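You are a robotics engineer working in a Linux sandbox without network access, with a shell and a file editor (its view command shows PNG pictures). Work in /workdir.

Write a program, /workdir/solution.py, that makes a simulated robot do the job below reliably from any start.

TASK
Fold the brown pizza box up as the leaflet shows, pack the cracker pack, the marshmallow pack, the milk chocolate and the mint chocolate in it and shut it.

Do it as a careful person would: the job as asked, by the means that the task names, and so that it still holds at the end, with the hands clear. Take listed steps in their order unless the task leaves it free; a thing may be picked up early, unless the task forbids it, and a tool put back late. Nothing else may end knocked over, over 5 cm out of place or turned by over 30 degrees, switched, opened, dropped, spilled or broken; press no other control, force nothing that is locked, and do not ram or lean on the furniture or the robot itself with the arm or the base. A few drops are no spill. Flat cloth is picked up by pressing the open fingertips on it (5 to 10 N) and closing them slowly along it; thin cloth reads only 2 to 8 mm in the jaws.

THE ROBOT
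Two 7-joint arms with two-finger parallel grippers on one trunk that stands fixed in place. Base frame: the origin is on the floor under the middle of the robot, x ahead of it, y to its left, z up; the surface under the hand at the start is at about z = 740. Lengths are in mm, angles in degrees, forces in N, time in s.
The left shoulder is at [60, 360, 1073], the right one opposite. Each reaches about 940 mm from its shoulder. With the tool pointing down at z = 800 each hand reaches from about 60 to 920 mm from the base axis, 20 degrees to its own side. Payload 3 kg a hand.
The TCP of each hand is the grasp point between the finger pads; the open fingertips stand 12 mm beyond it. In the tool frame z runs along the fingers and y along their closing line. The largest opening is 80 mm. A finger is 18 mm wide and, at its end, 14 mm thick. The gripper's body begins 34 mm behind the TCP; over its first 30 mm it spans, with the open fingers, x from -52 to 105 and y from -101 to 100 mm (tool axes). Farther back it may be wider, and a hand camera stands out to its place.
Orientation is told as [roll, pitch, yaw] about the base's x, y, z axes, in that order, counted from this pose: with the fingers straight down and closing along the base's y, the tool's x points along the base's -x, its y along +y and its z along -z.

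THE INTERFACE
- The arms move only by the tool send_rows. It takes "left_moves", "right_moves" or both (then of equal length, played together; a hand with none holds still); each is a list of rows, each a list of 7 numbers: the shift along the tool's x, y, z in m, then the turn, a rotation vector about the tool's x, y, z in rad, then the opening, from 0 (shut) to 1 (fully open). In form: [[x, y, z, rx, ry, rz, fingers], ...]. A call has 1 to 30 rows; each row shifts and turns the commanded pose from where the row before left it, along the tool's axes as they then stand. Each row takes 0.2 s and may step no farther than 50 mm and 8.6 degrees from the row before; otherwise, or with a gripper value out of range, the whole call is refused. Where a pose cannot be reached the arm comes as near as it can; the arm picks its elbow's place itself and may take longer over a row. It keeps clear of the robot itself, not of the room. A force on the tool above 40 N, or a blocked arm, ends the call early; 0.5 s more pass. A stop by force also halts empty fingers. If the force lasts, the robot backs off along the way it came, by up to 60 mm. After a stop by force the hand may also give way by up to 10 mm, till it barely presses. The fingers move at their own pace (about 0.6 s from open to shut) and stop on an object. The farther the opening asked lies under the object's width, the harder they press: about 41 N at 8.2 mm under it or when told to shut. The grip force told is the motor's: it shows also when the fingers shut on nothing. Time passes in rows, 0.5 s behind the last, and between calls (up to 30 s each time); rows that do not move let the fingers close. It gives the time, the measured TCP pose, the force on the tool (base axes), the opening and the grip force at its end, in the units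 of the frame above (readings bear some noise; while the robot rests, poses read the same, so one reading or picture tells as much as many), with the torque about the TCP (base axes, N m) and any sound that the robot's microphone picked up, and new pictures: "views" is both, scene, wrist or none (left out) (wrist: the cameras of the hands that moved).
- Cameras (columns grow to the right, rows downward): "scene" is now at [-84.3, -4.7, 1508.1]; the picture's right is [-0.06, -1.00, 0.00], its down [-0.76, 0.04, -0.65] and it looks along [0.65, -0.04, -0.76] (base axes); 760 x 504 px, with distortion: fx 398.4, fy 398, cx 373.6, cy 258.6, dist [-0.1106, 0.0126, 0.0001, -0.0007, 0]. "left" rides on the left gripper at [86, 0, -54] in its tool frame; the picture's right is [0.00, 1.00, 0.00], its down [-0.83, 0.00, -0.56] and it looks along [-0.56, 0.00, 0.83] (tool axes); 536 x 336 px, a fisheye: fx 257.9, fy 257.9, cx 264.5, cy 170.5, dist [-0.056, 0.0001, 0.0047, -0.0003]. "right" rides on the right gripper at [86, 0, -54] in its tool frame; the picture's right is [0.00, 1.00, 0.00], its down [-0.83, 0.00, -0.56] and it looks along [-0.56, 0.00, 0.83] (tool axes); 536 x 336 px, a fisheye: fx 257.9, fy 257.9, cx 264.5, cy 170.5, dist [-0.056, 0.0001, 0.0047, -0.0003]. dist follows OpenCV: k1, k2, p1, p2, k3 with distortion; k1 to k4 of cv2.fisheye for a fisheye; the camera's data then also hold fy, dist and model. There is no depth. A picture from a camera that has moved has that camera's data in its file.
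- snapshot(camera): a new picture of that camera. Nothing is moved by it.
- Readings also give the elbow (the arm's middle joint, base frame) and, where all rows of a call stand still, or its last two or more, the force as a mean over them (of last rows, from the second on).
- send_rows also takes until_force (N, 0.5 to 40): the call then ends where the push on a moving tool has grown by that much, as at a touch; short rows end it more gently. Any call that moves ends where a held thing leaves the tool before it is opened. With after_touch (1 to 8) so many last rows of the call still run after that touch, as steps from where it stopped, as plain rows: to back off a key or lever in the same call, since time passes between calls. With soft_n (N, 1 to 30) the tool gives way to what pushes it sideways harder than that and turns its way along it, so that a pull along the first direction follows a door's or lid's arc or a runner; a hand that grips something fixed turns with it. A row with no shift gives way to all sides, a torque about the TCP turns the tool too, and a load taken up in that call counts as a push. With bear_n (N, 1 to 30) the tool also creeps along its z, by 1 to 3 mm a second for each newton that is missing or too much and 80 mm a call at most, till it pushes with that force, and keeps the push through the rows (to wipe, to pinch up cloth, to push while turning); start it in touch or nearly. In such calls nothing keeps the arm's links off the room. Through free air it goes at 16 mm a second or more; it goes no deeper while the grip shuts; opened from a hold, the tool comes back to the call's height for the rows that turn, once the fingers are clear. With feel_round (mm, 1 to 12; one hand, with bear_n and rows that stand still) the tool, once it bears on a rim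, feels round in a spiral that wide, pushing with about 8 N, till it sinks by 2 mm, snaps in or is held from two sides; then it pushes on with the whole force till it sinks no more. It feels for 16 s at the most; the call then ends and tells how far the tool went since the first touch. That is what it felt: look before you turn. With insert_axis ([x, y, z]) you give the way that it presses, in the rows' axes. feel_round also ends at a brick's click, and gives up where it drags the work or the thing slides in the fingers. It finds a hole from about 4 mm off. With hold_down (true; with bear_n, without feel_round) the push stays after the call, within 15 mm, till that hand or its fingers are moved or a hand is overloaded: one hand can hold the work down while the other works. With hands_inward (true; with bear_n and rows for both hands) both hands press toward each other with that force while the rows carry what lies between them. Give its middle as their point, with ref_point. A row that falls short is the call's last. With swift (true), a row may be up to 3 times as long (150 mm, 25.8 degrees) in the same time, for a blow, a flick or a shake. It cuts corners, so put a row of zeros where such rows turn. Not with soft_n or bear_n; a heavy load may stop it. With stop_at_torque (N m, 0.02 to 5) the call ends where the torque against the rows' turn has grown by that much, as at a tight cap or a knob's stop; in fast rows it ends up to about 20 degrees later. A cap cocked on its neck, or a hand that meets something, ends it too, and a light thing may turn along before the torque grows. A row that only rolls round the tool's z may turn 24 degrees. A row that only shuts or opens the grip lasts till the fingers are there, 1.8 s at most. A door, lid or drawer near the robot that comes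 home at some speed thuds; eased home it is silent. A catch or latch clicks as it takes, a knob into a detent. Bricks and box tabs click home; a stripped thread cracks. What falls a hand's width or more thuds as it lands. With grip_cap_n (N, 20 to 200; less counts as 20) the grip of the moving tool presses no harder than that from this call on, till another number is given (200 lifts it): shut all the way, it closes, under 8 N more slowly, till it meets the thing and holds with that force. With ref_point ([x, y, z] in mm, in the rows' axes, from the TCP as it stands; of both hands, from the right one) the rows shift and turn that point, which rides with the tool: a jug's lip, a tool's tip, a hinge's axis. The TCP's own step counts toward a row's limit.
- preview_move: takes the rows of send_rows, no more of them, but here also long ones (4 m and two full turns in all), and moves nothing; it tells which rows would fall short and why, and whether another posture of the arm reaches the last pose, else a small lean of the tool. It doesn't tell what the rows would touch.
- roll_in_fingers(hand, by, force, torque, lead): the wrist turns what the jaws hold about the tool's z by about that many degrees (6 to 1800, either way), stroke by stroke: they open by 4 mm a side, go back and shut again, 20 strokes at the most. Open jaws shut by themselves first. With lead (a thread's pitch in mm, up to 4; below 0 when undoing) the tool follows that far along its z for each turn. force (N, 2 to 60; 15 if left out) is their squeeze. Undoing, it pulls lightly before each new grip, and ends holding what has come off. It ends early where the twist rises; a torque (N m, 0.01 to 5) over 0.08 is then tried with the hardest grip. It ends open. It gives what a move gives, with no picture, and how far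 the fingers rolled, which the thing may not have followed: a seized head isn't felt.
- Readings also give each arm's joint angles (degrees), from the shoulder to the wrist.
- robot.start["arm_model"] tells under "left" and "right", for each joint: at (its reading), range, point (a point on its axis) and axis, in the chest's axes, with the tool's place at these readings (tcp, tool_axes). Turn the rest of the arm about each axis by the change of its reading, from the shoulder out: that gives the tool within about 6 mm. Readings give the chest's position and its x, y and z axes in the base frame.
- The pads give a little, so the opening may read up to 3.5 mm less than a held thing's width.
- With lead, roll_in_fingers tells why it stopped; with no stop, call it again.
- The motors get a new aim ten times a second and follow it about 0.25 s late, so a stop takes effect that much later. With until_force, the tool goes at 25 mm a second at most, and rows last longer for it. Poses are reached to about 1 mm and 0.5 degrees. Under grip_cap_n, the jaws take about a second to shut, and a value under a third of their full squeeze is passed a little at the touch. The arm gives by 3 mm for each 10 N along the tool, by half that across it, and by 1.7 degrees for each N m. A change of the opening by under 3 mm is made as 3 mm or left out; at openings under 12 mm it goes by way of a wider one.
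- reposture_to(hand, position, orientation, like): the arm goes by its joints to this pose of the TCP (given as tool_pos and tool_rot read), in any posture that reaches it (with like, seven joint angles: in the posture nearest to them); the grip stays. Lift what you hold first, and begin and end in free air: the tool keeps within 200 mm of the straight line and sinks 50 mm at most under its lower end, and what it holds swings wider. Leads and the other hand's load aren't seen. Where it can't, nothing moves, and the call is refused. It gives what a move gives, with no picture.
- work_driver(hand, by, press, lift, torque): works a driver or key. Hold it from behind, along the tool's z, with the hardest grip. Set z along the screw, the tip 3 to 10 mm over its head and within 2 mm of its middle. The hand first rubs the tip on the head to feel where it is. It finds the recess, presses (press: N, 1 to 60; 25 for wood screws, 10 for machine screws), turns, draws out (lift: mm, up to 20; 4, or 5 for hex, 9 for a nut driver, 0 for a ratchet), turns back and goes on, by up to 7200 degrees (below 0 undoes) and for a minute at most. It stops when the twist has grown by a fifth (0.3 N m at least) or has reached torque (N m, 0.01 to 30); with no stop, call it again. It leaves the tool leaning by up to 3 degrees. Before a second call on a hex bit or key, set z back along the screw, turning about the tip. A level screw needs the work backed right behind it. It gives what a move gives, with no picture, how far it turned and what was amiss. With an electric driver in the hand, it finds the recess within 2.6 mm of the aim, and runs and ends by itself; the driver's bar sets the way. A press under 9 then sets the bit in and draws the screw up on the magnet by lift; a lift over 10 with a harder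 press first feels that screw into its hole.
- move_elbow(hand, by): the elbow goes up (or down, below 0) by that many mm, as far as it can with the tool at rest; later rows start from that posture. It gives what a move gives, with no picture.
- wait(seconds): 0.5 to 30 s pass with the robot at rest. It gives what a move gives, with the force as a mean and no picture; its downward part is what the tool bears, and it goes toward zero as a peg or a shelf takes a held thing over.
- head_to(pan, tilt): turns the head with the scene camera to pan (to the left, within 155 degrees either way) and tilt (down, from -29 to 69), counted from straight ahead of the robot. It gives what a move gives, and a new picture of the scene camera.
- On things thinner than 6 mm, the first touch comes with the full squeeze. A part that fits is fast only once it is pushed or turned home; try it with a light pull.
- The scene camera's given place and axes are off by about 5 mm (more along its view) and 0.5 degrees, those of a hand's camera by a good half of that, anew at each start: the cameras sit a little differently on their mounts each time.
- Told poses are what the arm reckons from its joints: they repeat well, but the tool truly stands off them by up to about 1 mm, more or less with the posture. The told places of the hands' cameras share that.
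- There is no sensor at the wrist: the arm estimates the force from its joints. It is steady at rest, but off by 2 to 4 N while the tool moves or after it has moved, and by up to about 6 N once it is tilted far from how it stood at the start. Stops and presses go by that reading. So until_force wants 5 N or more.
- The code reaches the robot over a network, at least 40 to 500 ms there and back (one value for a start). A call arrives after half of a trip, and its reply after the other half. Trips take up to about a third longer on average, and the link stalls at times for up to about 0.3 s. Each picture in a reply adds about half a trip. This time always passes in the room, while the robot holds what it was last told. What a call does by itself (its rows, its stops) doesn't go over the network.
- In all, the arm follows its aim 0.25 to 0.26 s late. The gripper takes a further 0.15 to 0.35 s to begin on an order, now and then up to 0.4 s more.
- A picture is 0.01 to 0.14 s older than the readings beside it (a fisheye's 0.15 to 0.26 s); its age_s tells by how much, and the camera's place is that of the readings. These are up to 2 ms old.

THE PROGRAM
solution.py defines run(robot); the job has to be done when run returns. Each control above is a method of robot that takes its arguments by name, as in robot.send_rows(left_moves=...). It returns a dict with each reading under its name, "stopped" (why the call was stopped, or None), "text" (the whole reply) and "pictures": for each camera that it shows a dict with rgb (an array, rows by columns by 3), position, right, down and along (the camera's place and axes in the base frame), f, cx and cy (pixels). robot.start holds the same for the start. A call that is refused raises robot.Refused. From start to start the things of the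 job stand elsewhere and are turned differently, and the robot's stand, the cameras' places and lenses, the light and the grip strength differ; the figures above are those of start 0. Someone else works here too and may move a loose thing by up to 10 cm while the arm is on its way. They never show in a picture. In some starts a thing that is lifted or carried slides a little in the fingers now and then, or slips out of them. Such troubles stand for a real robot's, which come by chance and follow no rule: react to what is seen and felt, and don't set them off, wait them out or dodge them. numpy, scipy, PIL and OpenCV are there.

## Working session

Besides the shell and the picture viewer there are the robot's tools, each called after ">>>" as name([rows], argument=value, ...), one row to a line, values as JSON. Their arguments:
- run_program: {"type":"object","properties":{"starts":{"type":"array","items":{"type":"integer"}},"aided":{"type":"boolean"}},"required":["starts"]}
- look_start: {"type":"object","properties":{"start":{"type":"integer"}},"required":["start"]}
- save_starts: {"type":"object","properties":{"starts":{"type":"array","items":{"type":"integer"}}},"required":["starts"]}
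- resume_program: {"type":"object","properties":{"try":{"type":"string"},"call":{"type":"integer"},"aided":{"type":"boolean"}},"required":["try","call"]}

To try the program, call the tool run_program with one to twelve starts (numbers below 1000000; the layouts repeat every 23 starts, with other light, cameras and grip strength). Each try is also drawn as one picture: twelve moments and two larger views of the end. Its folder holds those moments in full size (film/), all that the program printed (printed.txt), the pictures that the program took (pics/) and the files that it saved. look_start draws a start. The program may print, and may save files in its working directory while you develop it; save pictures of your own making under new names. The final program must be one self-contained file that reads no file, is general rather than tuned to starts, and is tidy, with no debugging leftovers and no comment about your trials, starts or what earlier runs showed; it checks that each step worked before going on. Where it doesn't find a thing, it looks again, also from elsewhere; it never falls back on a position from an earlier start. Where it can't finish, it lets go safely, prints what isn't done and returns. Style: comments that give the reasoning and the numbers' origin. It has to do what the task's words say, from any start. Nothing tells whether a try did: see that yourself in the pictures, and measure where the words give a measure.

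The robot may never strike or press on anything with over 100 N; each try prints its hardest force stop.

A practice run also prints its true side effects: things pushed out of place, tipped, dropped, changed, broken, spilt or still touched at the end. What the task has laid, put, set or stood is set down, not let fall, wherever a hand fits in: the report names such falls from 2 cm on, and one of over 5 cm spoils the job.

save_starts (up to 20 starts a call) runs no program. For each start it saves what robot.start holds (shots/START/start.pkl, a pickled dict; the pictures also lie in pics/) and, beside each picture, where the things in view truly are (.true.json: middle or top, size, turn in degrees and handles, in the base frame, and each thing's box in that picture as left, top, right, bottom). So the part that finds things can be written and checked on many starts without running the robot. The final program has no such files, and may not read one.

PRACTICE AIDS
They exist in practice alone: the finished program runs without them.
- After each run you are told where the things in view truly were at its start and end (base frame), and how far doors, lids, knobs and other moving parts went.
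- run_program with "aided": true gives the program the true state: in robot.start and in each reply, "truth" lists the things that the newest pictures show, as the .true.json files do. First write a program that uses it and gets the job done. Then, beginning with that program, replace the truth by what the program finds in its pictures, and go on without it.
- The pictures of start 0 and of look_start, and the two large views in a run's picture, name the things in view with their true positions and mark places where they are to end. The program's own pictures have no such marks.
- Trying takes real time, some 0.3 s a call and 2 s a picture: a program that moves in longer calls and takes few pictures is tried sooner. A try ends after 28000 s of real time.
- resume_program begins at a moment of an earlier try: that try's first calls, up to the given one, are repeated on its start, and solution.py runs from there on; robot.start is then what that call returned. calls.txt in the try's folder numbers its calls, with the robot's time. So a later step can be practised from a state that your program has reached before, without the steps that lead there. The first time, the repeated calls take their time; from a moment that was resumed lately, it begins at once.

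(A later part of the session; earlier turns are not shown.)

```bash
cd /workdir && sed -n 1,420p dev/p4.py
```

```text
# ---------------------------------------------------------------------------------------------------
# The job
# ---------------------------------------------------------------------------------------------------
# Where each pack goes, in this order: x, y, the direction of its length and the height of its underside.  The floor
# has no room for all four and the fingers, so the chocolates lie on the big packs, 43 mm high under a lid at 46.
PLACES = {'cracker pack': (0, 45, 0, 3), 'marshmallow pack': (0, -26, 90, 3),
          'milk chocolate': (0, 45, 0, 25), 'mint chocolate': (0, -26, 90, 27)}

ASIDE = {hand: Pose(vec(470, -400 * k, TABLE_Z + 300), DOWN, 80) for hand, k in SIDE.items()}


class Job:
    def __init__(self, robot):
        self.robot, self.arms = robot, Arms(robot)
        self.mounts = {camera: np.zeros(6) for camera in ('scene', *HANDS)}
        self.card = {}              # the card's colour in each camera
        self.box = self.table = self.places = None
        self.folds = {}             # the angle of each crease that is not flat
        self.packs = {}             # the frames of the packs that lie on the table
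        self.views = []

    # ---- Moving ----

    def go(self, hand, *poses, **options):
        """One hand through poses in the box frame."""
        self.arms.move({hand: [self.box.pose(pose) for pose in poses]}, **options)

    def go_together(self, hands, at, *points, **options):
        """The hands through the poses at(hand, *point) in the box frame."""
        self.arms.move({hand: [self.box.pose(at(hand, *point)) for point in points] for hand in hands}, **options)

    def rise(self, hands, height):
        lifts = {hand: TABLE_Z + height - self.arms.aim[hand].p[2] for hand in hands}
        self.arms.move({hand: [raised(self.arms.aim[hand], up)] for hand, up in lifts.items() if up > 1})

    def fly(self, hand, pose, elbow_out=True):
        """To a high pose in the base frame, well above all that lies on the table."""
        self.rise([hand], 160)
        if not self.arms.reposture(hand, pose, elbow_out):
            # A long turn of the wrist may be refused; by way of the hand's place at the side it is two short ones.
            self.rise([hand], 260)
            self.arms.reposture(hand, ASIDE[hand], False)
            if not self.arms.reposture(hand, pose, elbow_out):
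                self.arms.move({hand: [pose]})

    def stand_aside(self, *hands):
        """Out of the other hand's way and of the scene camera's view."""
        for hand in hands:
            if np.linalg.norm(self.arms.aim[hand].p - ASIDE[hand].p) > 5:
                self.fly(hand, ASIDE[hand], elbow_out=False)

    def let_go(self):
        """Opens both hands wide, since folded card springs after them, and draws them out along their fingers."""
        self.arms.carrying = False
        opened = {hand: self.arms.aim[hand]._replace(opening=80) for hand in HANDS}
        self.arms.move({hand: [pose] for hand, pose in opened.items()}, rows=3, grip_cap_n=200)
        self.arms.move({hand: [drawn_back(pose, 50 * (pose.p[2] < TABLE_Z + 200))] for hand, pose in opened.items()}, 10)

    def feel_table(self, poses):
        """The table's true height under poses whose fingertips just touch it by reckoning.  The arms' reckoning
        is off by up to 1 mm, too much for card of 3 mm.  A finger beyond the table's edge feels nothing."""
        self.go_together(poses, lambda hand, up: raised(poses[hand], up), (4,), step=20)
        self.go_together(poses, lambda hand, up: raised(poses[hand], up), (-1.3,), step=0.6)
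        felt = {hand: self.arms.measured(hand).p[2] - self.box.pose(pose).p[2] for hand, pose in poses.items()}
        if max(felt.values()) > 2.2:
            raise Trouble('a finger came down on the card')
        return {hand: height if height > -0.9 else 0 for hand, height in felt.items()}

    # ---- Seeing ----

    def view(self, camera):
        return View(camera, self.robot.snapshot(camera=camera)['pictures'][camera], self.mounts[camera])

    def find_blank(self):
        """Finds the flat blank with the scene camera, turning the head if need be."""
        self.stand_aside(*HANDS)
        for pan, tilt in ((-5, 50), (-25, 55), (15, 45)):
            self.robot.head_to(pan=pan, tilt=tilt)
            scene = self.view('scene')
            frame = search_box([scene], Frame(550, -50, TABLE_Z, -90), {}, 300, range(-120, 121, 3))
            frame, _, counts = fit_box([scene], frame, {}, reach=12)
            if share_met(counts) > 0.4:
                return scene, frame
        raise Trouble('the blank is nowhere to be seen')

    def calibrate(self, frame):
        """The cameras sit up to 11 mm off their told places.  Two views from each hand, turned 120 degrees against
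        each other, tell these errors apart from the blank's place."""
        x, y, _ = frame.out((0, 40, 0))
        views = []
        for ahead, yaw in ((-80, 30), (60, 150)):
            poses = {hand: Pose(vec(min(x, 560) + ahead, y - 170 * k, TABLE_Z + 190), turn(Z, k * yaw) @ DOWN, 80)
                     for hand, k in SIDE.items()}
            if views:
                self.arms.move({hand: [pose] for hand, pose in poses.items()})
            else:
                for hand, pose in poses.items():
                    self.fly(hand, pose)
            self.arms.wait(0.5)
            views += [self.view(hand) for hand in HANDS]
        frame = search_box(views, frame, {}, 120, range(-30, 31, 2))
        mounts = {hand: np.zeros(6) for hand in HANDS}
        for reach in (12, 7):
            frame, _, counts = fit_box(views, frame, {}, mounts=mounts, reach=reach)
        self.mounts.update(mounts)
        return views, frame, share_met(counts)

    def survey(self):
        """Calibrates the cameras on the blank and finds the table's corner and the packs."""
        for _ in range(3):
            self.mounts = {camera: np.zeros(6) for camera in self.mounts}
            scene, rough = self.find_blank()
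            views, self.box, share = self.calibrate(rough)
            if share < 0.5 or apart(rough, self.box) > 40:      # hidden, or moved between the pictures
                continue
            self.mounts['scene'][:3] = (self.box.origin - rough.origin) @ scene.told_axes
            scene.remount(self.mounts['scene'])
            self.box, _, _ = fit_box(views + [scene], self.box, {}, mounts=self.mounts)
            self.card = {view.name: card_colour(view, self.box) for view in views + [scene]}
            self.table = next(filter(None, (find_table(view, self.box) for view in [scene] + views)), None)
            if self.table:
                self.places = plan_places(self.table)
                self.find_packs(PACKS, scene)
                return
        raise Trouble('the blank or the table was not made out')

    def find_packs(self, names, scene=None):
        """Seeks the packs all over the table: with the scene camera, then from above with the left hand's."""
        missing = list(names)
        for spot in (None, (520, 150), (700, 250), (680, -30)):
            if spot:
                self.fly('left', Pose(vec(*spot, TABLE_Z + 240), turn(Z, -30) @ DOWN, 80), elbow_out=False)
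                view = self.view('left')
            elif scene:
                view = scene
            else:
                self.stand_aside(*HANDS)
                view = self.view('scene')
            for name in list(missing):
                found = find_pack(view, self.card[view.name], name, Frame(680, 50, TABLE_Z, 0), 420, 2)
                if found:
                    self.packs[name] = found
                    missing.remove(name)
            if not missing:
                return
            self.stand_aside('right')
        raise Trouble('not found: ' + ', '.join(missing))

    def see_packs(self, hand):
        """Brings up to date the packs that lie near the hand's camera.  Gives the names of those that it sees."""
        view, seen = self.view(hand), []
        for name, last in self.packs.items():
            found = find_pack(view, self.card[hand], name, last, 170)
            if found and np.linalg.norm((found.origin - view.eye)[:2]) < 220:
                self.packs[name] = Frame(*found.origin, last.yaw + wrap(found.yaw - last.yaw, 180))
                seen.append(name)
        return seen

    def look(self):
        """Takes both hands to their lookouts and finds the box anew."""
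        self.rise(HANDS, 120)
        goals = {hand: self.box.pose(lookout(hand)) for hand in HANDS}
        # A hand that is out of reach of its lookout looks from as near to it as it gets.
        for hand, goal in goals.items():
            while reach_of(hand, goals[hand])[0] > STRETCH - 20:
                goals[hand] = goal._replace(p=goals[hand].p + 10 * unit((SHOULDER[hand] - goal.p) * (1, 1, 0)))
        self.arms.move({hand: [self.arms.aim[hand]._replace(p=goal.p)] for hand, goal in goals.items()})
        for hand, goal in goals.items():
            self.fly(hand, goal)
        self.views = [self.view(hand) for hand in HANDS]
        self.locate()

    def locate(self):
        frame, _, counts = fit_box(self.views, self.box, self.folds)
        if share_met(counts) < 0.4:
            frame = search_box(self.views, self.box, self.folds, 120, range(-45, 46, 2))
            frame, _, counts = fit_box(self.views, frame, self.folds)
        self.share = share_met(counts)
        if share_met(counts) < 0.25:
            raise Trouble('the box is not to be seen')
        self.box = frame

    # ---- Taking packs ----

    def blocks_beside(self, name):
        return [(frame, PACKS[other]) for other, frame in self.packs.items() if other != name]

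    def blocks_now(self, name):
        return self.blocks_beside(name) + (standing_box(self.box) if self.folds else [])

    def blocks_later(self, name):
        """What will be in the hand's way when the packs go in."""
        return self.blocks_now(name) if self.folds else self.blocks_beside(name) + standing_box(self.places[2])

    def grasp_for(self, name):
        return best_grasp(name, self.packs[name], self.blocks_now(name))

    def lies_handy(self, name):
        grasp = best_grasp(name, self.packs[name], self.blocks_later(name))[1]
        return grasp and grasp.plain

    def spot_for(self, name, grasp, keep_off):
        return free_spot(name, self.packs[name], grasp, self.table, keep_off, self.blocks_now(name), self.blocks_later(name))

    def pick(self, name):
        """Looks at the pack from above its grasp, takes it and checks the jaws.  Gives the grasp."""
        for _ in range(6):
            grasp, before = self.grasp_for(name)[1], self.packs[name]
            if not grasp:
                raise Trouble('no way to take the ' + name)
            hand, above = grasp.hand, raised(before.pose(grasp.pose), 85)
            self.stand_aside(*set(HANDS) - {hand})
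            self.fly(hand, raised(above, 70), elbow_out=False)
            self.arms.move({hand: [above]}, 20)
            if name not in self.see_packs(hand):
                self.find_packs([name])
                continue
            pose = self.packs[name].pose(grasp.pose)
            if apart(before, self.packs[name], 40) > 6 and self.grasp_for(name)[1] != grasp:
                continue
            self.arms.move({hand: [raised(pose, 32)]}, 15)
            if self.arms.lower(hand, pose, 12):
                self.arms.move({hand: [pose._replace(opening=0)]}, grip_cap_n=20)
                # The pads give by up to 3.5 mm; a grasp that is askew may stay wider.
                if -5 < self.arms.opening(hand) - grasp.width < pose.opening - grasp.width - 12 + 9 * (grasp.width > 60):
                    self.arms.carrying = True
                    return grasp
                self.arms.move({hand: [pose]}, rows=2)
        raise Trouble('could not take the ' + name)

    def release(self, hand, width):
        self.arms.carrying = False
        opened = self.arms.aim[hand]._replace(opening=min(80, max(width, self.arms.opening(hand)) + 7))
        self.arms.move({hand: [opened]}, rows=3)
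        self.arms.move({hand: [raised(opened, 45)]}, 12)
        self.arms.move({hand: [raised(opened, 85)._replace(opening=80)]}, grip_cap_n=200)

    def shift(self, name, keep_off):
        """Lays a pack where it is out of the way and easy to take, lifting it no more than its way needs."""
        grasp = self.pick(name)
        start, goal, others = self.packs[name], self.spot_for(name, grasp, keep_off)[1], self.blocks_now(name)
        way, held = between_frames(start, goal, 25), grasp.pose._replace(opening=0)
        low = np.concatenate([frame.out(np.vstack([footprint(name), hand_points(grasp.pose)])) for frame in way[1:-1] or way])
        up = next(up for up in (6, 31, 57) if up == 57 or clearance(low + up * Z, others).min() > 3)
        try:
            self.arms.move({grasp.hand: [raised(start.pose(held), up)]}, 8)
            self.arms.move({grasp.hand: [raised(frame.pose(held), up) for frame in way[1:]]})
            self.arms.move({grasp.hand: [raised(goal.pose(held), 0.3)]}, 6)
            self.packs[name] = goal
        except Slip:
            pass
        self.release(grasp.hand, grasp.width)
        if name not in self.see_packs(grasp.hand):
            self.find_packs([name])

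    # ---- Setting out ----

    def work_room(self):
        """All that the blank and the fingers will sweep over from now on."""
        walls, flap, shut = self.places
        y = edge_grips(self.box)[1]
        blocks = [block(walls, 153, SIDE_Y - 16, SIDE_Y + 16, 50), block(walls, 141, WING_Y - 16, WING_Y + 16, 50)]
        for frame in between_frames(self.box, walls, 18):
            blocks += [block(frame, *part, 50) for part in (
                (127, -140, 140), (80, -187, FLAP_Y + RIM), (115, LID_Y, FLAP_Y), (153, y - 16, y + 16))]
        return blocks + [block(frame, 85, -90, FLAP_Y + RIM + 25, 50)
                         for frame in between_frames(walls, flap, 25) + between_frames(flap, shut, 25)]

    def clear_packs(self):
        """Moves each pack that is in the way of the folding or cannot be taken plainly, the easiest first."""
        room = self.work_room()
        for _ in range(12):
            to_move = {}
            for name, frame in self.packs.items():
                if not self.lies_handy(name) or clearance(frame.out(footprint(name)), room).min() < 7:
                    cost, grasp = self.grasp_for(name)
                    to_move[name] = cost + (self.spot_for(name, grasp, room)[0] if grasp else 0)
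            if not to_move:
                return
            name = min(to_move, key=to_move.get)
            if to_move[name] == math.inf:       # hemmed in: its nearest neighbour has to go first
                name = min(set(self.packs) - {name}, key=lambda other: apart(self.packs[other], self.packs[name], 0))
            self.shift(name, room)
        raise Trouble('no room was found for the packs')

    def carry(self, goal):
        """Holds the flat blank between two fingertips on its side edges and brings it to the goal."""
        grips, _ = edge_grips(self.box)

        def at(hand, out, up):
            return raised(grips[hand]._replace(p=grips[hand].p + SIDE[hand] * out * X), up + level[hand])

        level = dict.fromkeys(HANDS, 0)
        self.go_together(HANDS, at, (6.5, 60))
        level = self.feel_table({hand: at(hand, 6.5, 0) for hand in HANDS})
        self.go_together(HANDS, at, (6.5, 0.7), step=2)
        # 2.5 mm into each edge gives about 7 N: enough to lift it, a third of what buckles the sides.
        self.go_together(HANDS, at, (-2.5, 0.7), step=1.5)
        self.go_together(HANDS, at, (-2.5, 5.7), step=2)
        self.arms.move({hand: [frame.pose(at(hand, -2.5, 5.7)) for frame in between_frames(self.box, goal, 16)[1:]]
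                        for hand in HANDS})
        self.box = goal
        self.go_together(HANDS, at, (-2.5, 1), step=2)
        self.go_together(HANDS, at, (6.5, 1), step=3)

    def set_out(self):
        """Clears the packs away and lays the blank square in front of the robot, its front end over the edge."""
        for _ in range(5):
            self.clear_packs()
            planned = self.box
            self.look()
            if apart(self.box, planned) < 15:
                if apart(self.box, self.places[0], 100) < 9:
                    return
                self.carry(self.places[0])
                self.look()
                if apart(self.box, self.places[0], 100) < 9:
                    return
        raise Trouble('the blank did not come to its place')

    # ---- Folding ----

    def raise_rims(self, outward, middle, hinge, width, peak, hold):
        """Folds up rims that lie flat on the table, where no finger gets under them: fingertips push on their
        free edges till the creases buckle, follow the edges up, then push the rims over to peak degrees.  A crease
        springs back to about 0.57 of that.  outward: for each hand the way from middle to its crease."""
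        pair, edge = len(outward) == 2, hinge + width

        def at(hand, x, z, lean=-6):
            return corner_at(middle + x * outward[hand] + (z + level[hand]) * Z, outward[hand], lean, 1 if pair else -1)

        def go(*points, **options):
            self.go_together(outward, at, *points, **options)

        def push():
            return np.mean([self.arms.force(hand) @ self.box.axes @ way for hand, way in outward.items()])

        def squeeze(x, z, wanted):
            # A pair of arms yields 1 mm each to at most 3.5 N; one arm against the other's grip 1 mm to 1.8 N.
            for _ in range(5):
                force = push() - idle
                if force > wanted - 2:
                    return x, force
                x -= (wanted - force) / (3.5 if pair else 1.8)
                if x < edge - (15 if pair else 26):
                    break
                go((x, z), step=0.8)
            if push() - idle < wanted - 7:
                raise Trouble('the fingers missed the edge')
            return x, push() - idle

        def on_rim(angle, along):
            return hinge + along * cos(angle) + HALF * sin(angle), HALF + along * sin(angle) - HALF * cos(angle)

        level = dict.fromkeys(outward, 0)
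        go((edge + 4.5, 60))
        level = self.feel_table({hand: at(hand, edge + 4.5, 0) for hand in outward})
        go((edge + 3.5, 0.5), step=1.5)
        idle = push()
        x, _ = squeeze(edge + 0.5, 0.5, 9)
        go((x, 8), step=1.5)
        x, force = squeeze(x, 8, 24)                # the creases give at about 19 N
        first = math.degrees(math.asin(7.4 / width))
        stiffness = force / (hinge + width * cos(first) - x)

        def on_arc(angle):
            """Aims so far past the edge that the arms' give leaves a push along the rim, which keeps the finger
            from slipping, and one across it, which bends the crease."""
            along, across = np.interp(angle, (first, 30), (force, 17)), np.interp(angle, (first, 20), (force * sin(first), 4.5))
            return (hinge + width * cos(angle) - (along * cos(angle) + across * sin(angle)) / stiffness,
                    0.6 + width * sin(angle) - (along * sin(angle) - across * cos(angle)) / 3.3)

        def behind(angle):
            """Up to the upright the finger's side pushes the rim's edge; beyond it, its corner pushes the face."""
            if angle < 90:
                return (*on_rim(angle, width) - vec(0, 11.5), 0)
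            return (*on_rim(angle, width - np.interp(angle, (90, 140), (11.5, 7.5))), min(0.4 * (angle - 90), 20) if pair else -3)

        go(*map(on_arc, [*np.arange(first + 2, 35, 2), *np.arange(36, 56, 2.5)]))
        go(*[(*on_rim(angle, width) + vec(2, -1.5), 0) for angle in range(52, 21, -6)])
        go((edge + 5.5, 16, 0), step=6)
        go((edge + 3.5, behind(22)[1], 0), step=6)
        go(*map(behind, (22, 26, 30)))
        # Pushed over together, the light blank would slide toward the weaker crease.  So one finger stands still as a
        # stop: first against a rim too low to yield, then at the foot of the finished one.
        for hand in outward:
            self.go(hand, *[at(hand, *behind(angle)) for angle in range(34, peak + 1, 4)])
            self.arms.wait(hold)                    # a crease takes more set while it is held
            self.go(hand, *[at(hand, *behind(angle)) for angle in np.arange(peak - 2, 88 if pair else 40, -8)])
            if pair:
                self.go(hand, at(hand, hinge + HALF, behind(90)[1], 0), at(hand, hinge + HALF, 8, 0), step=5)
        clear = hinge + (20 if pair else width)
        go((clear, 8 if pair else 20, 0), step=3)
        go((clear, 90, 0))

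    def fold_sides(self):
        # At 142 degrees the ears meet the flat front and back walls.
        self.raise_rims({'left': -X, 'right': X}, SIDE_Y * Y, FLOOR_X, WALL, 146, 10)
        self.folds.update({'left side': 83, 'right side': 83})
        self.look()

    def turn_ears(self, ends):
        """Pinches two ears across from each other and turns them in; each hand holds the box for the other.
        ends: -1 for a front ear, 1 for a back one."""
        def at(hand, angle, opening, z=31):
            way = vec(-SIDE[hand] * sin(angle), ends[hand] * cos(angle), 0)
            return hand_at(vec(SIDE[hand] * FLOOR_X, ends[hand] * 81, z) + 42 * way, -Z, -way, opening)

        def clear(hand, x, y):
            return hand_at((SIDE[hand] * x, ends[hand] * y, 90), -Z, SIDE[hand] * X, 34)

        self.go_together(HANDS, clear, (135, 75))
        self.go_together(HANDS, at, (0, 34, 80))
        self.go_together(HANDS, at, (0, 34), step=12)
        self.go_together(HANDS, at, (0, 0), rows=2)
        self.check_pinch(HANDS)
        for hand in HANDS:
            self.go(hand, at(hand, 0, 0), *[at(hand, angle, 0) for angle in np.linspace(0, 148, 20)[1:]])
```

```bash
cd /workdir && sed -n 420,680p dev/p4.py
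```

```text
            self.go(hand, at(hand, 0, 0), *[at(hand, angle, 0) for angle in np.linspace(0, 148, 20)[1:]])
        self.arms.wait(3)
        self.go_together(HANDS, at, *[(angle, 0) for angle in range(140, 99, -8)])
        self.go_together(HANDS, at, (100, 26), rows=2)
        self.go_together(HANDS, at, (100, 26, 85))
        self.go_together(HANDS, clear, (125, 75))

    def check_pinch(self, hands, low=1.2, high=4.5):
        """One layer of card reads about 2.5 mm in the jaws."""
        if not all(low < self.arms.opening(hand) < high for hand in hands):
            raise Trouble('the jaws did not shut on the card')

    def fold_ears(self):
        for left in (-1, 1):
            self.turn_ears({'left': left, 'right': -left})
            self.folds.update({hand + (' front ear' if end < 0 else ' back ear'): 86
                               for hand, end in (('left', left), ('right', -left))})
        self.look()

    def hold_down(self):
        """The right hand presses on the lid with about 20 N, leaning out of the left hand's way."""
        def at(z):
            return hand_at((0, 215, z + FINGER_X * sin(35)), -Z * cos(35) - X * sin(35), X, 80)
        self.go('right', at(90), at(12))
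        self.go('right', at(-4), step=4)

    def lift_front(self):
        """From beyond the table's edge, the left hand pushes on the free end of the front wall's strip and swings
        it up about the crease at the floor."""
        def at(y, z, lean=0):
            return corner_at(vec(0, y, z), -Y, lean)

        def on_arc(angle, push):
            return at(-FLOOR_Y - 98 * cos(angle) + push, 99 * sin(angle) - 5, -np.clip(0.55 * (angle - 55), 0, 25))

        self.go('left', at(TIP_Y - 10, 90), at(TIP_Y - 10, 20))
        self.go('left', at(TIP_Y - 10, -8), step=8)
        self.go('left', at(TIP_Y + 4, -8), step=2)
        self.go('left', at(TIP_Y + 7, 18), step=3)
        self.go('left', *[on_arc(angle, 5 if angle < 62 else 7) for angle in range(18, 100, 3)])
        self.arms.wait(3)
        self.go('left', *[on_arc(angle, -2) for angle in range(95, 44, -6)], at(-170, 110))

    def crease_top(self):
        """Pinches the inner wall and bends the strip at the first of its two close creases.  Left to itself the
        second one takes all the bend, and the tabs then miss their slots.  A push along the wall keeps it straight."""
        def at(front, top, inner, push=0, opening=0, along=22):
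            ways = [vec(0, -cos(angle), sin(angle)) for angle in np.cumsum((front, top, inner))]
            return hand_at(vec(0, -FLOOR_Y, HALF) + vec(WALL - push, 7, along) @ ways, -ways[2], -X, opening)

        def through(*keys):
            self.go('left', *[at(*point) for a, b in zip(keys, keys[1:]) for point in np.linspace(a, b, 6)[1:]])

        self.go('left', at(55, 2, 1, 0, 60, 75))
        self.go('left', at(55, 2, 1, 0, 60), step=12)
        self.go('left', at(55, 2, 1), rows=2)
        self.check_pinch(['left'])
        through((55, 2, 1, 0), (82, 6, 4, 2), (82, 14, 8, 5), (80, 32, 8, 5), (62, 55, 8, 4), (40, 88, 4, 3))
        self.arms.wait(3)
        through((40, 88, 4, 3), (48, 54, 0, 0))
        self.go('left', at(48, 54, 0, 0, 30), rows=2)
        self.go('left', at(48, 42, 0, 0, 30, 65), step=15)

    def roll_in(self):
        """The open left hand rolls the inner wall over the ears with its inner finger, while its outer finger backs
        the front wall; then the jaws shut on both.  Leaning inward, the inner pad lifts the tabs over the floor."""
        def at(inner, outer, z, lean=0):
            return hand_at((0, (inner + outer) / 2, z), -Z * cos(lean) - Y * sin(lean), -X, inner - outer)

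        self.go('left', at(-149, -189, 125), at(-149, -189, 80), at(-90, -130, 80))
        # Each point keeps the front wall under 90 degrees, where it would jam on the ears.
        for point in ((-78, -118, 74), (-62, -104, 58), (-50, -96, 50), (-44, -90, 43), (-44, -89, 34), (-48, -88, 27), (-56, -88, 18),
                      (-57, -90, 18, 8), (-57, -90, 10, 8), (-66, -89, 10, 8), (-72, -89, 10, 8), (-77, -88, 10, 8),
                      (-82, -83, 10, 8), (-77, -88, 10, 4), (-75, -90, 10, 4), (-72, -93, 10)):
            self.go('left', at(*point), step=3, rows=4)
        self.go('left', at(-45, -120, 12), rows=2)
        self.go('left', at(-25, -105, 100))

    def press_tabs(self):
        """Presses the wall's top down with about 25 N; the tabs click into their slots."""
        def at(z):
            return hand_at((0, -80.5, z), -Z, -X)
        self.go('left', at(100), at(56))
        self.go('left', at(42), step=2)
        self.go('left', at(100))

    def fold_front(self):
        self.hold_down()
        self.lift_front()
        self.crease_top()
        self.roll_in()
        self.rise(['right'], 110)
        self.press_tabs()
        self.folds.update({'front': 90, 'top': 86, 'inner': 94, 'left side': 89, 'right side': 89,
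                           'left front ear': 90, 'right front ear': 90})
        self.look()

    def fold_wings(self):
        # They have to rest at 83 degrees or more to go inside the sides by themselves.
        self.raise_rims({'left': -X, 'right': X}, WING_Y * Y, LID_X, RIM, 160, 3)
        self.folds.update({'left wing': 88, 'right wing': 88})
        self.look()

    def clamp(self, x=0, z=10, lean=0):
        """The left hand takes the front wall, which is 9 mm thick.  Gives its pose."""
        pose = front_clamp(x, z, lean)
        self.go('left', drawn_back(pose, 90), drawn_back(pose, 60))
        self.go('left', pose, step=15)
        self.go('left', pose._replace(opening=0), rows=2)
        self.check_pinch(['left'], 7, 12)
        return pose

    def drag(self, pose, goal):
        self.arms.move({'left': [frame.pose(pose._replace(opening=0)) for frame in between_frames(self.box, goal, 10)[1:]]})
        self.box = goal

    def fold_flap(self):
        """The flap gets only half a crease: the lid has no catch but the flap's spring against the front wall."""
        self.go('right', corner_at(vec(60, 230, 200), X))
        pose = self.clamp()
        self.drag(pose, self.places[1])
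        self.go('right', corner_at(vec(0, 300, 130), Y, -6, -1))
        self.raise_rims({'right': Y}, 0 * X, FLAP_Y, RIM, 94, 2)
        self.folds['flap'] = 50
        self.go('right', corner_at(vec(100, 220, 180), Y, -6, -1))
        self.drag(pose, self.places[2])
        self.go('left', pose, rows=2)
        self.look()

    # ---- Packing ----

    def put_in(self, name):
        x, y, yaw, level = PLACES[name]
        for _ in range(6):
            if not self.lies_handy(name):
                self.shift(name, standing_box(self.box))
                continue
            grasp = self.pick(name)
            # A pack is the same either way round; the hand goes in with its camera to the left or the front.
            held = grasp.pose._replace(opening=0)
            goal = raised(self.box.moved(x, y, yaw).pose(held._replace(R=DOWN)), level)
            try:
                self.arms.move({'left': [raised(self.packs[name].pose(held), 57)]}, 12)
                self.arms.move({'left': [raised(goal, 57 - level)]}, 25)
                self.arms.move({'left': [raised(goal, 26)]}, 12)
                self.arms.lower('left', goal, 10)
            except Slip:
                self.release('left', grasp.width)
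                continue
            self.release('left', grasp.width)
            del self.packs[name]
            return
        raise Trouble('could not pack the ' + name)

    def pack(self):
        for name in PLACES:
            self.put_in(name)
        self.look()

    # ---- Shutting ----

    def raise_back(self):
        """Pinches the flap and pulls the lid up by it, so that the back wall's crease bends and not the lid's."""
        def pinch(back, flap, opening=0, along=18):
            slope = back + flap
            return hand_at(on_flap(back, 0, flap, along), -vec(0, cos(slope), sin(slope)), X, opening)

        def above(y, z, opening):
            return hand_at((0, y, z), -Z, X, opening)

        def through(*keys):
            self.go('right', *[pinch(*point) for a, b in zip(keys, keys[1:]) for point in np.linspace(a, b, 12)[1:]])

        self.go('right', above(FLAP_Y + 13, 80, 34))
        self.go('right', above(FLAP_Y + 13, 16, 34), step=15)
        self.go('right', above(FLAP_Y, 20, 34), step=4)
        self.go('right', above(FLAP_Y, 20, 0))
        self.check_pinch(['right'])
        through((0, 90), (35, 52), (92, 47))
        self.arms.wait(2)
        through((92, 47), (34, 52))
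        self.go('right', pinch(34, 52, 80), rows=2)
        self.go('right', pinch(34, 52, 80, -5), step=8)

    def lower_lid(self):
        """The right hand's rear finger pushes the lid over, while the left hand holds the light box by a corner."""
        def behind(back, lid, along):
            if back + lid >= 90:
                return rear_finger_at(on_lid(back, lid, along, -HALF))
            return rear_finger_at(on_lid(back, lid, LID + HALF, -HALF) - np.interp(back + lid, (45, 75), (5, 13.5)) * Z)

        def press(z, out=0):
            across = -X * cos(51) - Z * sin(51)
            return hand_at(vec(-73.5 - out, -87, z) - FINGER_X * across, X * sin(51) - Z * cos(51), across)

        def through(*keys):
            self.go('right', *[behind(*point) for a, b in zip(keys, keys[1:]) for point in np.linspace(a, b, 12)])

        self.go('left', press(70), press(58))
        self.go('left', press(45), step=3)
        through((33, 0, 147), (80, 8, 147), (90, 17, 146), (91, 47, 148))
        self.go('left', press(60), press(70, 50))
        self.go('right', *[behind(*point) for point in np.linspace((91, 47, 148), (90, 58, 145), 5)[1:]])

    def tuck_flap(self):
        """The right hand straddles the lid's end: its rear finger presses the lid down while its front finger bends
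        the flap inside the front wall.  The left hand stands behind the back wall against that push."""
        def straddle(gape, flap, along=28, more=0):
            front = on_flap(86, 94 - gape, flap, along, -HALF)
            rear = min((on_lid(86, 94 - gape, d, -HALF) for d in range(50, 150)),
                       key=lambda point: abs(np.linalg.norm(point - front) - 80))
            _, y, z = rear - front
            return rear_finger_at(rear + more * Y, math.degrees(math.atan2(z, y)))

        def on_top(gape, along=100):
            return rear_finger_at(on_lid(86, 94 - gape, along, -HALF))

        self.go('left', backstop(-170, 110, 110), backstop(-60, 110, 90), backstop(-25, 100, 32))
        self.go('left', backstop(-25, 87.5, 32), step=4)
        self.go('right', straddle(30, 44), step=6)
        keys = (30, 44, 28, 0), (21, 80, 28, 3), (18, 98, 28, 5), (13, 98, 28, 5), (9.5, 92, 22, 4)
        self.go('right', *[straddle(*point) for a, b in zip(keys, keys[1:]) for point in np.linspace(a, b, 8)[1:]])
        self.go('right', on_top(9.5), step=4)
        self.go('right', on_top(-2), step=2)
        self.arms.move({'right': [self.box.pose(on_top(30))], 'left': [self.box.pose(backstop(-25, 110, 40))]}, 6)
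        self.arms.move({'right': [self.box.pose(on_top(60, 140))], 'left': [self.box.pose(backstop(-120, 120, 100))]})

    def shut(self):
        pose = self.clamp(-35, 35, 45)
        self.raise_back()
        self.go('left', pose, rows=2)
        self.go('left', drawn_back(pose, 50))
        self.lower_lid()
        self.tuck_flap()
        self.folds.update({'back': 87, 'lid': 93, 'flap': 86})
        self.look()


def run(robot):
    job = Job(robot)
    steps = [('finding the things', job.survey), ('setting out the blank', job.set_out),
             ('folding the sides', job.fold_sides), ('folding the ears', job.fold_ears),
             ('folding the front wall', job.fold_front), ('folding the wings', job.fold_wings),
             ('folding the flap', job.fold_flap), ('packing', job.pack), ('shutting the lid', job.shut)]
    try:
        while steps:
            steps[0][1]()
            del steps[0]
        print('The box is folded, packed and shut.')
    except (Trouble, robot.Refused) as trouble:
        print(f'Stopped: {trouble}.  Not done: {", ".join(name for name, _ in steps)}.')
    try:
        job.let_go()
        job.stand_aside(*HANDS)
    except (Trouble, robot.Refused) as trouble:
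        print(f'The hands could not be drawn back: {trouble}.')
```

```bash
cd /workdir && cat dev/hook.py dev/mk.sh dev/x2.py dev/mkres.py; cat dev/dryjob.py; ls runs | tail -20; ls
```

```text
# ===== development hooks (not part of the final program) =====
import pickle as _pk, time as _tm
_log = open('log.txt', 'w')
def _w(*a, show=False):
    print(*a, file=_log, flush=True)
    if show: print(*a)
def _r(v, d=0): return np.round(np.array(v, float), d).tolist() if d else np.round(np.array(v, float)).astype(int).tolist()
_NM = {'front wall': 'front', 'wall top': 'top', 'inner wall': 'inner', 'back wall': 'back', 'lid flap': 'flap'}
_RANGE = [[-164.0, 164.0], [-99.0, 99.0], [-164.0, 164.0], [6.0, 174.0], [-164.0, 164.0], [-33.0, 179.0], [-209.0, 119.0]]
class _Spy:
    def __init__(s, robot):
        s.r, s.start, s.Refused, s.n, s.t, s.truth, s.pic = robot, robot.start, robot.Refused, 0, 0, {}, 0
    def __getattr__(s, name):
        def call(**k):
            s.n += 1
            try: r = getattr(s.r, name)(**k)
            except s.Refused as e:
                _w(s.n, name, 'REFUSED', str(e)[:200], show=True); raise
            s.t = r.get('time_s', s.t)
            for t in r.get('truth') or []: s.truth[t['name']] = dict(t, at=s.n)
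            if name == 'snapshot': _w(s.n, 'snapshot', k['camera']); return r
            what = ''.join(h[0].upper() + str(len(k[h + '_moves'])) for h in HANDS if h + '_moves' in k) or name + ' ' + k.get('hand', '')
            notes = [l for l in r['text'].split('\n') if 'heard' in l or 'out of reach' in l]
            j = _job[0]; loc = (lambda p: j.box.into(p)) if j and j.box else (lambda p: p); rot = (lambda f: f @ j.box.axes) if j and j.box else (lambda f: f)
            _w(s.n, f't{s.t:.0f}', what, *[f"| {_r(loc(vec(*r[h + '_tool_pos'])))} F{_r(rot(vec(*r[h + '_contact_force'])))} o{r[h + '_opening']:.1f}" for h in HANDS],
               *([_r(r[k['hand'] + '_joint angles'])] if 'hand' in k else []), (r['stopped'] or '')[:75], *[l[-90:] for l in notes],
               *[f'LIM{h[0]}{i + 1}={q:.0f}' for h in HANDS for i, (q, (lo, hi)) in enumerate(zip(r[h + '_joint angles'], _RANGE)) if min(q - lo, hi - q) < 8])
            if name == 'send_rows' and set(_stack) & set(_TRACE):
                for cam in _TRACE[(set(_stack) & set(_TRACE)).pop()].split():
                    s.n += 1
                    for t in s.r.snapshot(camera=cam).get('truth') or []: s.truth[t['name']] = dict(t, at=s.n)
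                b = s.truth.get('brown pizza box')
                _w('        true', {''.join(w[0] for w in k.split()): v for k, v in _true_state(s)[1].items()}, b and (_r(loc(vec(*b['centre']))), b.get('tilt')))
            if (r['stopped'] and 'until_force' not in k) or any('reach' in l for l in notes): print(s.n, _stack[-1:], (r['stopped'] or '')[:60], *[l[-75:] for l in notes])
            return r
        return call
_job, _stack, _looks, _TRACE = [None], [], [], {}
def _true_state(spy):
    T = {k: t for k, t in spy.truth.items() if t['at'] >= spy.n - 1}
    ang = {k[16:]: round(t['now']) for k, t in T.items() if k.startswith('brown pizza box ') and 'now' in t and abs(t['now']) > 2}
    return T, ang
def _wrap(name):
    f = getattr(Job, name)
    def g(self, *a, **k):
        _job[0] = self; _stack.append(name); spy = self.robot; c0 = _tm.process_time()
        _w('  ' * len(_stack) + '>>', name, *[x for x in a if isinstance(x, (str, dict)) and len(str(x)) < 40])
        try: return f(self, *a, **k)
        except Exception as e:
            _w('   !!', name, repr(e)[:150]); raise
        finally:
            _stack.pop()
            if name in ('locate', 'survey'):
                T, ang = _true_state(spy); b = T.get('brown pizza box') or spy.truth.get('brown pizza box')
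                e = b and self.box and _r([*self.box.into(vec(*b['centre']))[:2], wrap(b['yaw'] - self.box.yaw)], 1)
                _w(spy.n, f't{spy.t:.0f}', _stack[:1], 'box', self.box and _r([*self.box.origin[:2], self.box.yaw]), 'err', e, 'share', round(getattr(self, 'share', 0), 2), 'true', ang, 'est', {k: round(v) for k, v in self.folds.items()})
                _looks.append(dict(n=spy.n, step=list(_stack), box=self.box and (*self.box.origin, self.box.yaw), folds=dict(self.folds), mounts=dict(self.mounts), card=self.card, truth=T,
                                   table=self.table and (*self.table.origin, self.table.yaw), packs={k: (*f.origin, f.yaw) for k, f in self.packs.items()},
                                   pics=[(v.name, v.picture) for v in self.views]))
                _pk.dump(_looks, open('looks.pkl', 'wb'))
            if name in ('see_packs', 'find_packs'):
                for p, fr in self.packs.items():
                    t = spy.truth.get(p)
                    if t and t['at'] == spy.n: _w('      ', p, _r([*fr.origin[:2], fr.yaw]), 'err', _r([*fr.into(vec(*t['centre']))[:2], wrap(t['yaw'] - fr.yaw, 180)], 1), 'z', t['centre'][2])
            if not _stack: print(name, spy.n, f't{spy.t:.0f}', end='; ')
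    setattr(Job, name, g)
for _n, _f in list(vars(Job).items()):
    if callable(_f) and _n not in '__init__ go go_together rise fly view blocks_beside blocks_now blocks_later grasp_for lies_handy spot_for check_pinch work_room stand_aside'.split(): _wrap(_n)
_run = run
def run(robot):
    _run(_Spy(robot))
#!/bin/sh
# mk.sh [extra files]: builds solution.py
cd /workdir/dev && cat p0.py p1.py p1b.py p2.py p3.py p4.py "$@" > ../solution.py && python3 -c "import ast;ast.parse(open('../solution.py').read())" && wc -l ../solution.py
_TRACE.update(raise_rims='scene left')
"""mkres.py TRY N 'python body using job' -> dev/res.py: restores the job's state from the look at call N of that try."""
import sys, pickle, numpy as np
t, n, body = sys.argv[1], int(sys.argv[2]), sys.argv[3]
L = pickle.load(open(f'/workdir/runs/{t}/looks.pkl', 'rb'))
l = [x for x in L if x['n'] <= n][-1]
f = lambda v: [float(x) for x in v]
src = f'''

def _run(robot):
    job = Job(robot)
    job.mounts = {{k: np.array(v) for k, v in { {k: f(v) for k, v in l['mounts'].items()} }.items()}}
    job.card = {{k: np.array(v) for k, v in { {k: f(v) for k, v in l['card'].items()} }.items()}}
    job.box, job.table = Frame(*{f(l['box'])}), Frame(*{f(l['table'])})
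    job.places = plan_places(job.table)
    job.folds = { {k: float(v) for k, v in l['folds'].items()} }
    job.packs = {{k: Frame(*v) for k, v in { {k: f(v) for k, v in l['packs'].items()} }.items()}}
    for h in HANDS: job.arms.aim[h] = job.arms.aim[h]._replace(opening=80 if job.arms.opening(h) > 70 else job.arms.opening(h))
    try:
''' + ''.join('        ' + line + '\n' for line in body.split('\n')) + '''    except (Trouble, robot.Refused) as e:
        print('TROUBLE', e)
'''
open('/workdir/dev/res.py', 'w').write(src)
print(l['n'], l['step'])
"""dry run of the real program's motions, perception replaced by truth"""
import sys; sys.path.insert(0,'/workdir/dev')
import dry
exec(open('/workdir/dev/vt.py').read())
for f in ('p2','p3','p4'): exec(open(f'/workdir/dev/{f}.py').read())
import pickle; T=pickle.load(open('/workdir/dev/tables.pkl','rb'))
VERB='-v' in sys.argv; NOMOVE='-n' in sys.argv
def sim(n):
    R=dry.Dry(n); R.head_to=lambda **k: None; out=[]
    class J(Job):
        def view(s,c): return None
        def locate(s): pass
        def see_packs(s,h): return list(s.packs)
        def find_packs(s,*a): pass
        def check_pinch(s,*a): pass
        def feel_table(s,p): return dict.fromkeys(p,0.3)
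        def survey(s):
            s.stand_aside(*HANDS); s.box=tframe(n); s.table=Frame(*T[n]); s.places=plan_places(s.table); t=truth(n)
            s.packs={k:Frame(*t[k]['centre'][:2],740,t[k]['yaw']) for k in PACKS}
        def pick(s,name):
            g=s.grasp_for(name)[1]
            if g: s.arms.opening=lambda h: g.width+0.5
            g=Job.pick(s,name); s.g=g; return g
        def shift(s,name,k):
            a=s.packs[name]; c=s.grasp_for(name)[0]; Job.shift(s,name,k); b=s.packs[name]
            out.append(f"{name[:3]}/{s.g.hand[0]}{c:.0f}>({b.origin[0]:.0f},{b.origin[1]:.0f})")
    j=J(R)
    def force(h):
        p=j.box.into(j.arms.aim[h].p+12*j.arms.aim[h].R[:,2]); 
        if p[1]>290: return j.box.axes@Y*1.8*max(0,341-p[1])
        return j.box.axes@X*SIDE[h]*3*max(0,(135.5 if p[1]<100 else 123.5)-abs(p[0]))
    j.arms.force=force
    def wrapm(name):
        f=getattr(j,name)
        def w(*a,**k):
            rep('>'+name); r=f(*a,**k); rep(name); return r
        setattr(j,name,w)
    def rep(tag):
        if VERB and R.gap[0]<999: R.report(tag); return
        if R.gap[0]<22 or R.err>1.5 or R.marg[0]<3: out.append(f"[{tag} g{R.gap[0]:.0f} e{R.err:.0f} {R.marg[0]:.0f}{R.marg[1]}]")
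        R.reset()
    for m in 'look shift carry raise_rims turn_ears hold_down lift_front crease_top roll_in press_tabs clamp drag put_in raise_back lower_lid tuck_flap'.split(): wrapm(m)
    if NOMOVE: R.A['left'].ik=R.A['right'].ik=lambda p,R_,q,*a,**k:(q,0); R.check=lambda:None; R.reset(); R.marg=(999,'')
    try:
        for st in (j.survey,j.set_out)+(() if NOMOVE else (j.fold_sides,j.fold_ears,j.fold_front,j.fold_wings,j.fold_flap,j.pack,j.shut)): st()
    except Trouble as e: out.append('TROUBLE '+str(e))
    print(n,f't{R.t:.0f}',*out,flush=True); return j
if __name__=='__main__':
    for n in [int(a) for a in sys.argv[1:] if a[0]!='-'] or range(23): sim(n)
043_start0
043_start11
043_start13
043_start17
043_start4
043_start6
044_start0
044_start17
044_start4
044_start6
045_start17
046_start0
046_start17
046_start4
046_start6
047_start0
047_start1
047_start11
047_start6
048_start0
dev
log.txt
pics
runs
shots
solution.py
start0
```

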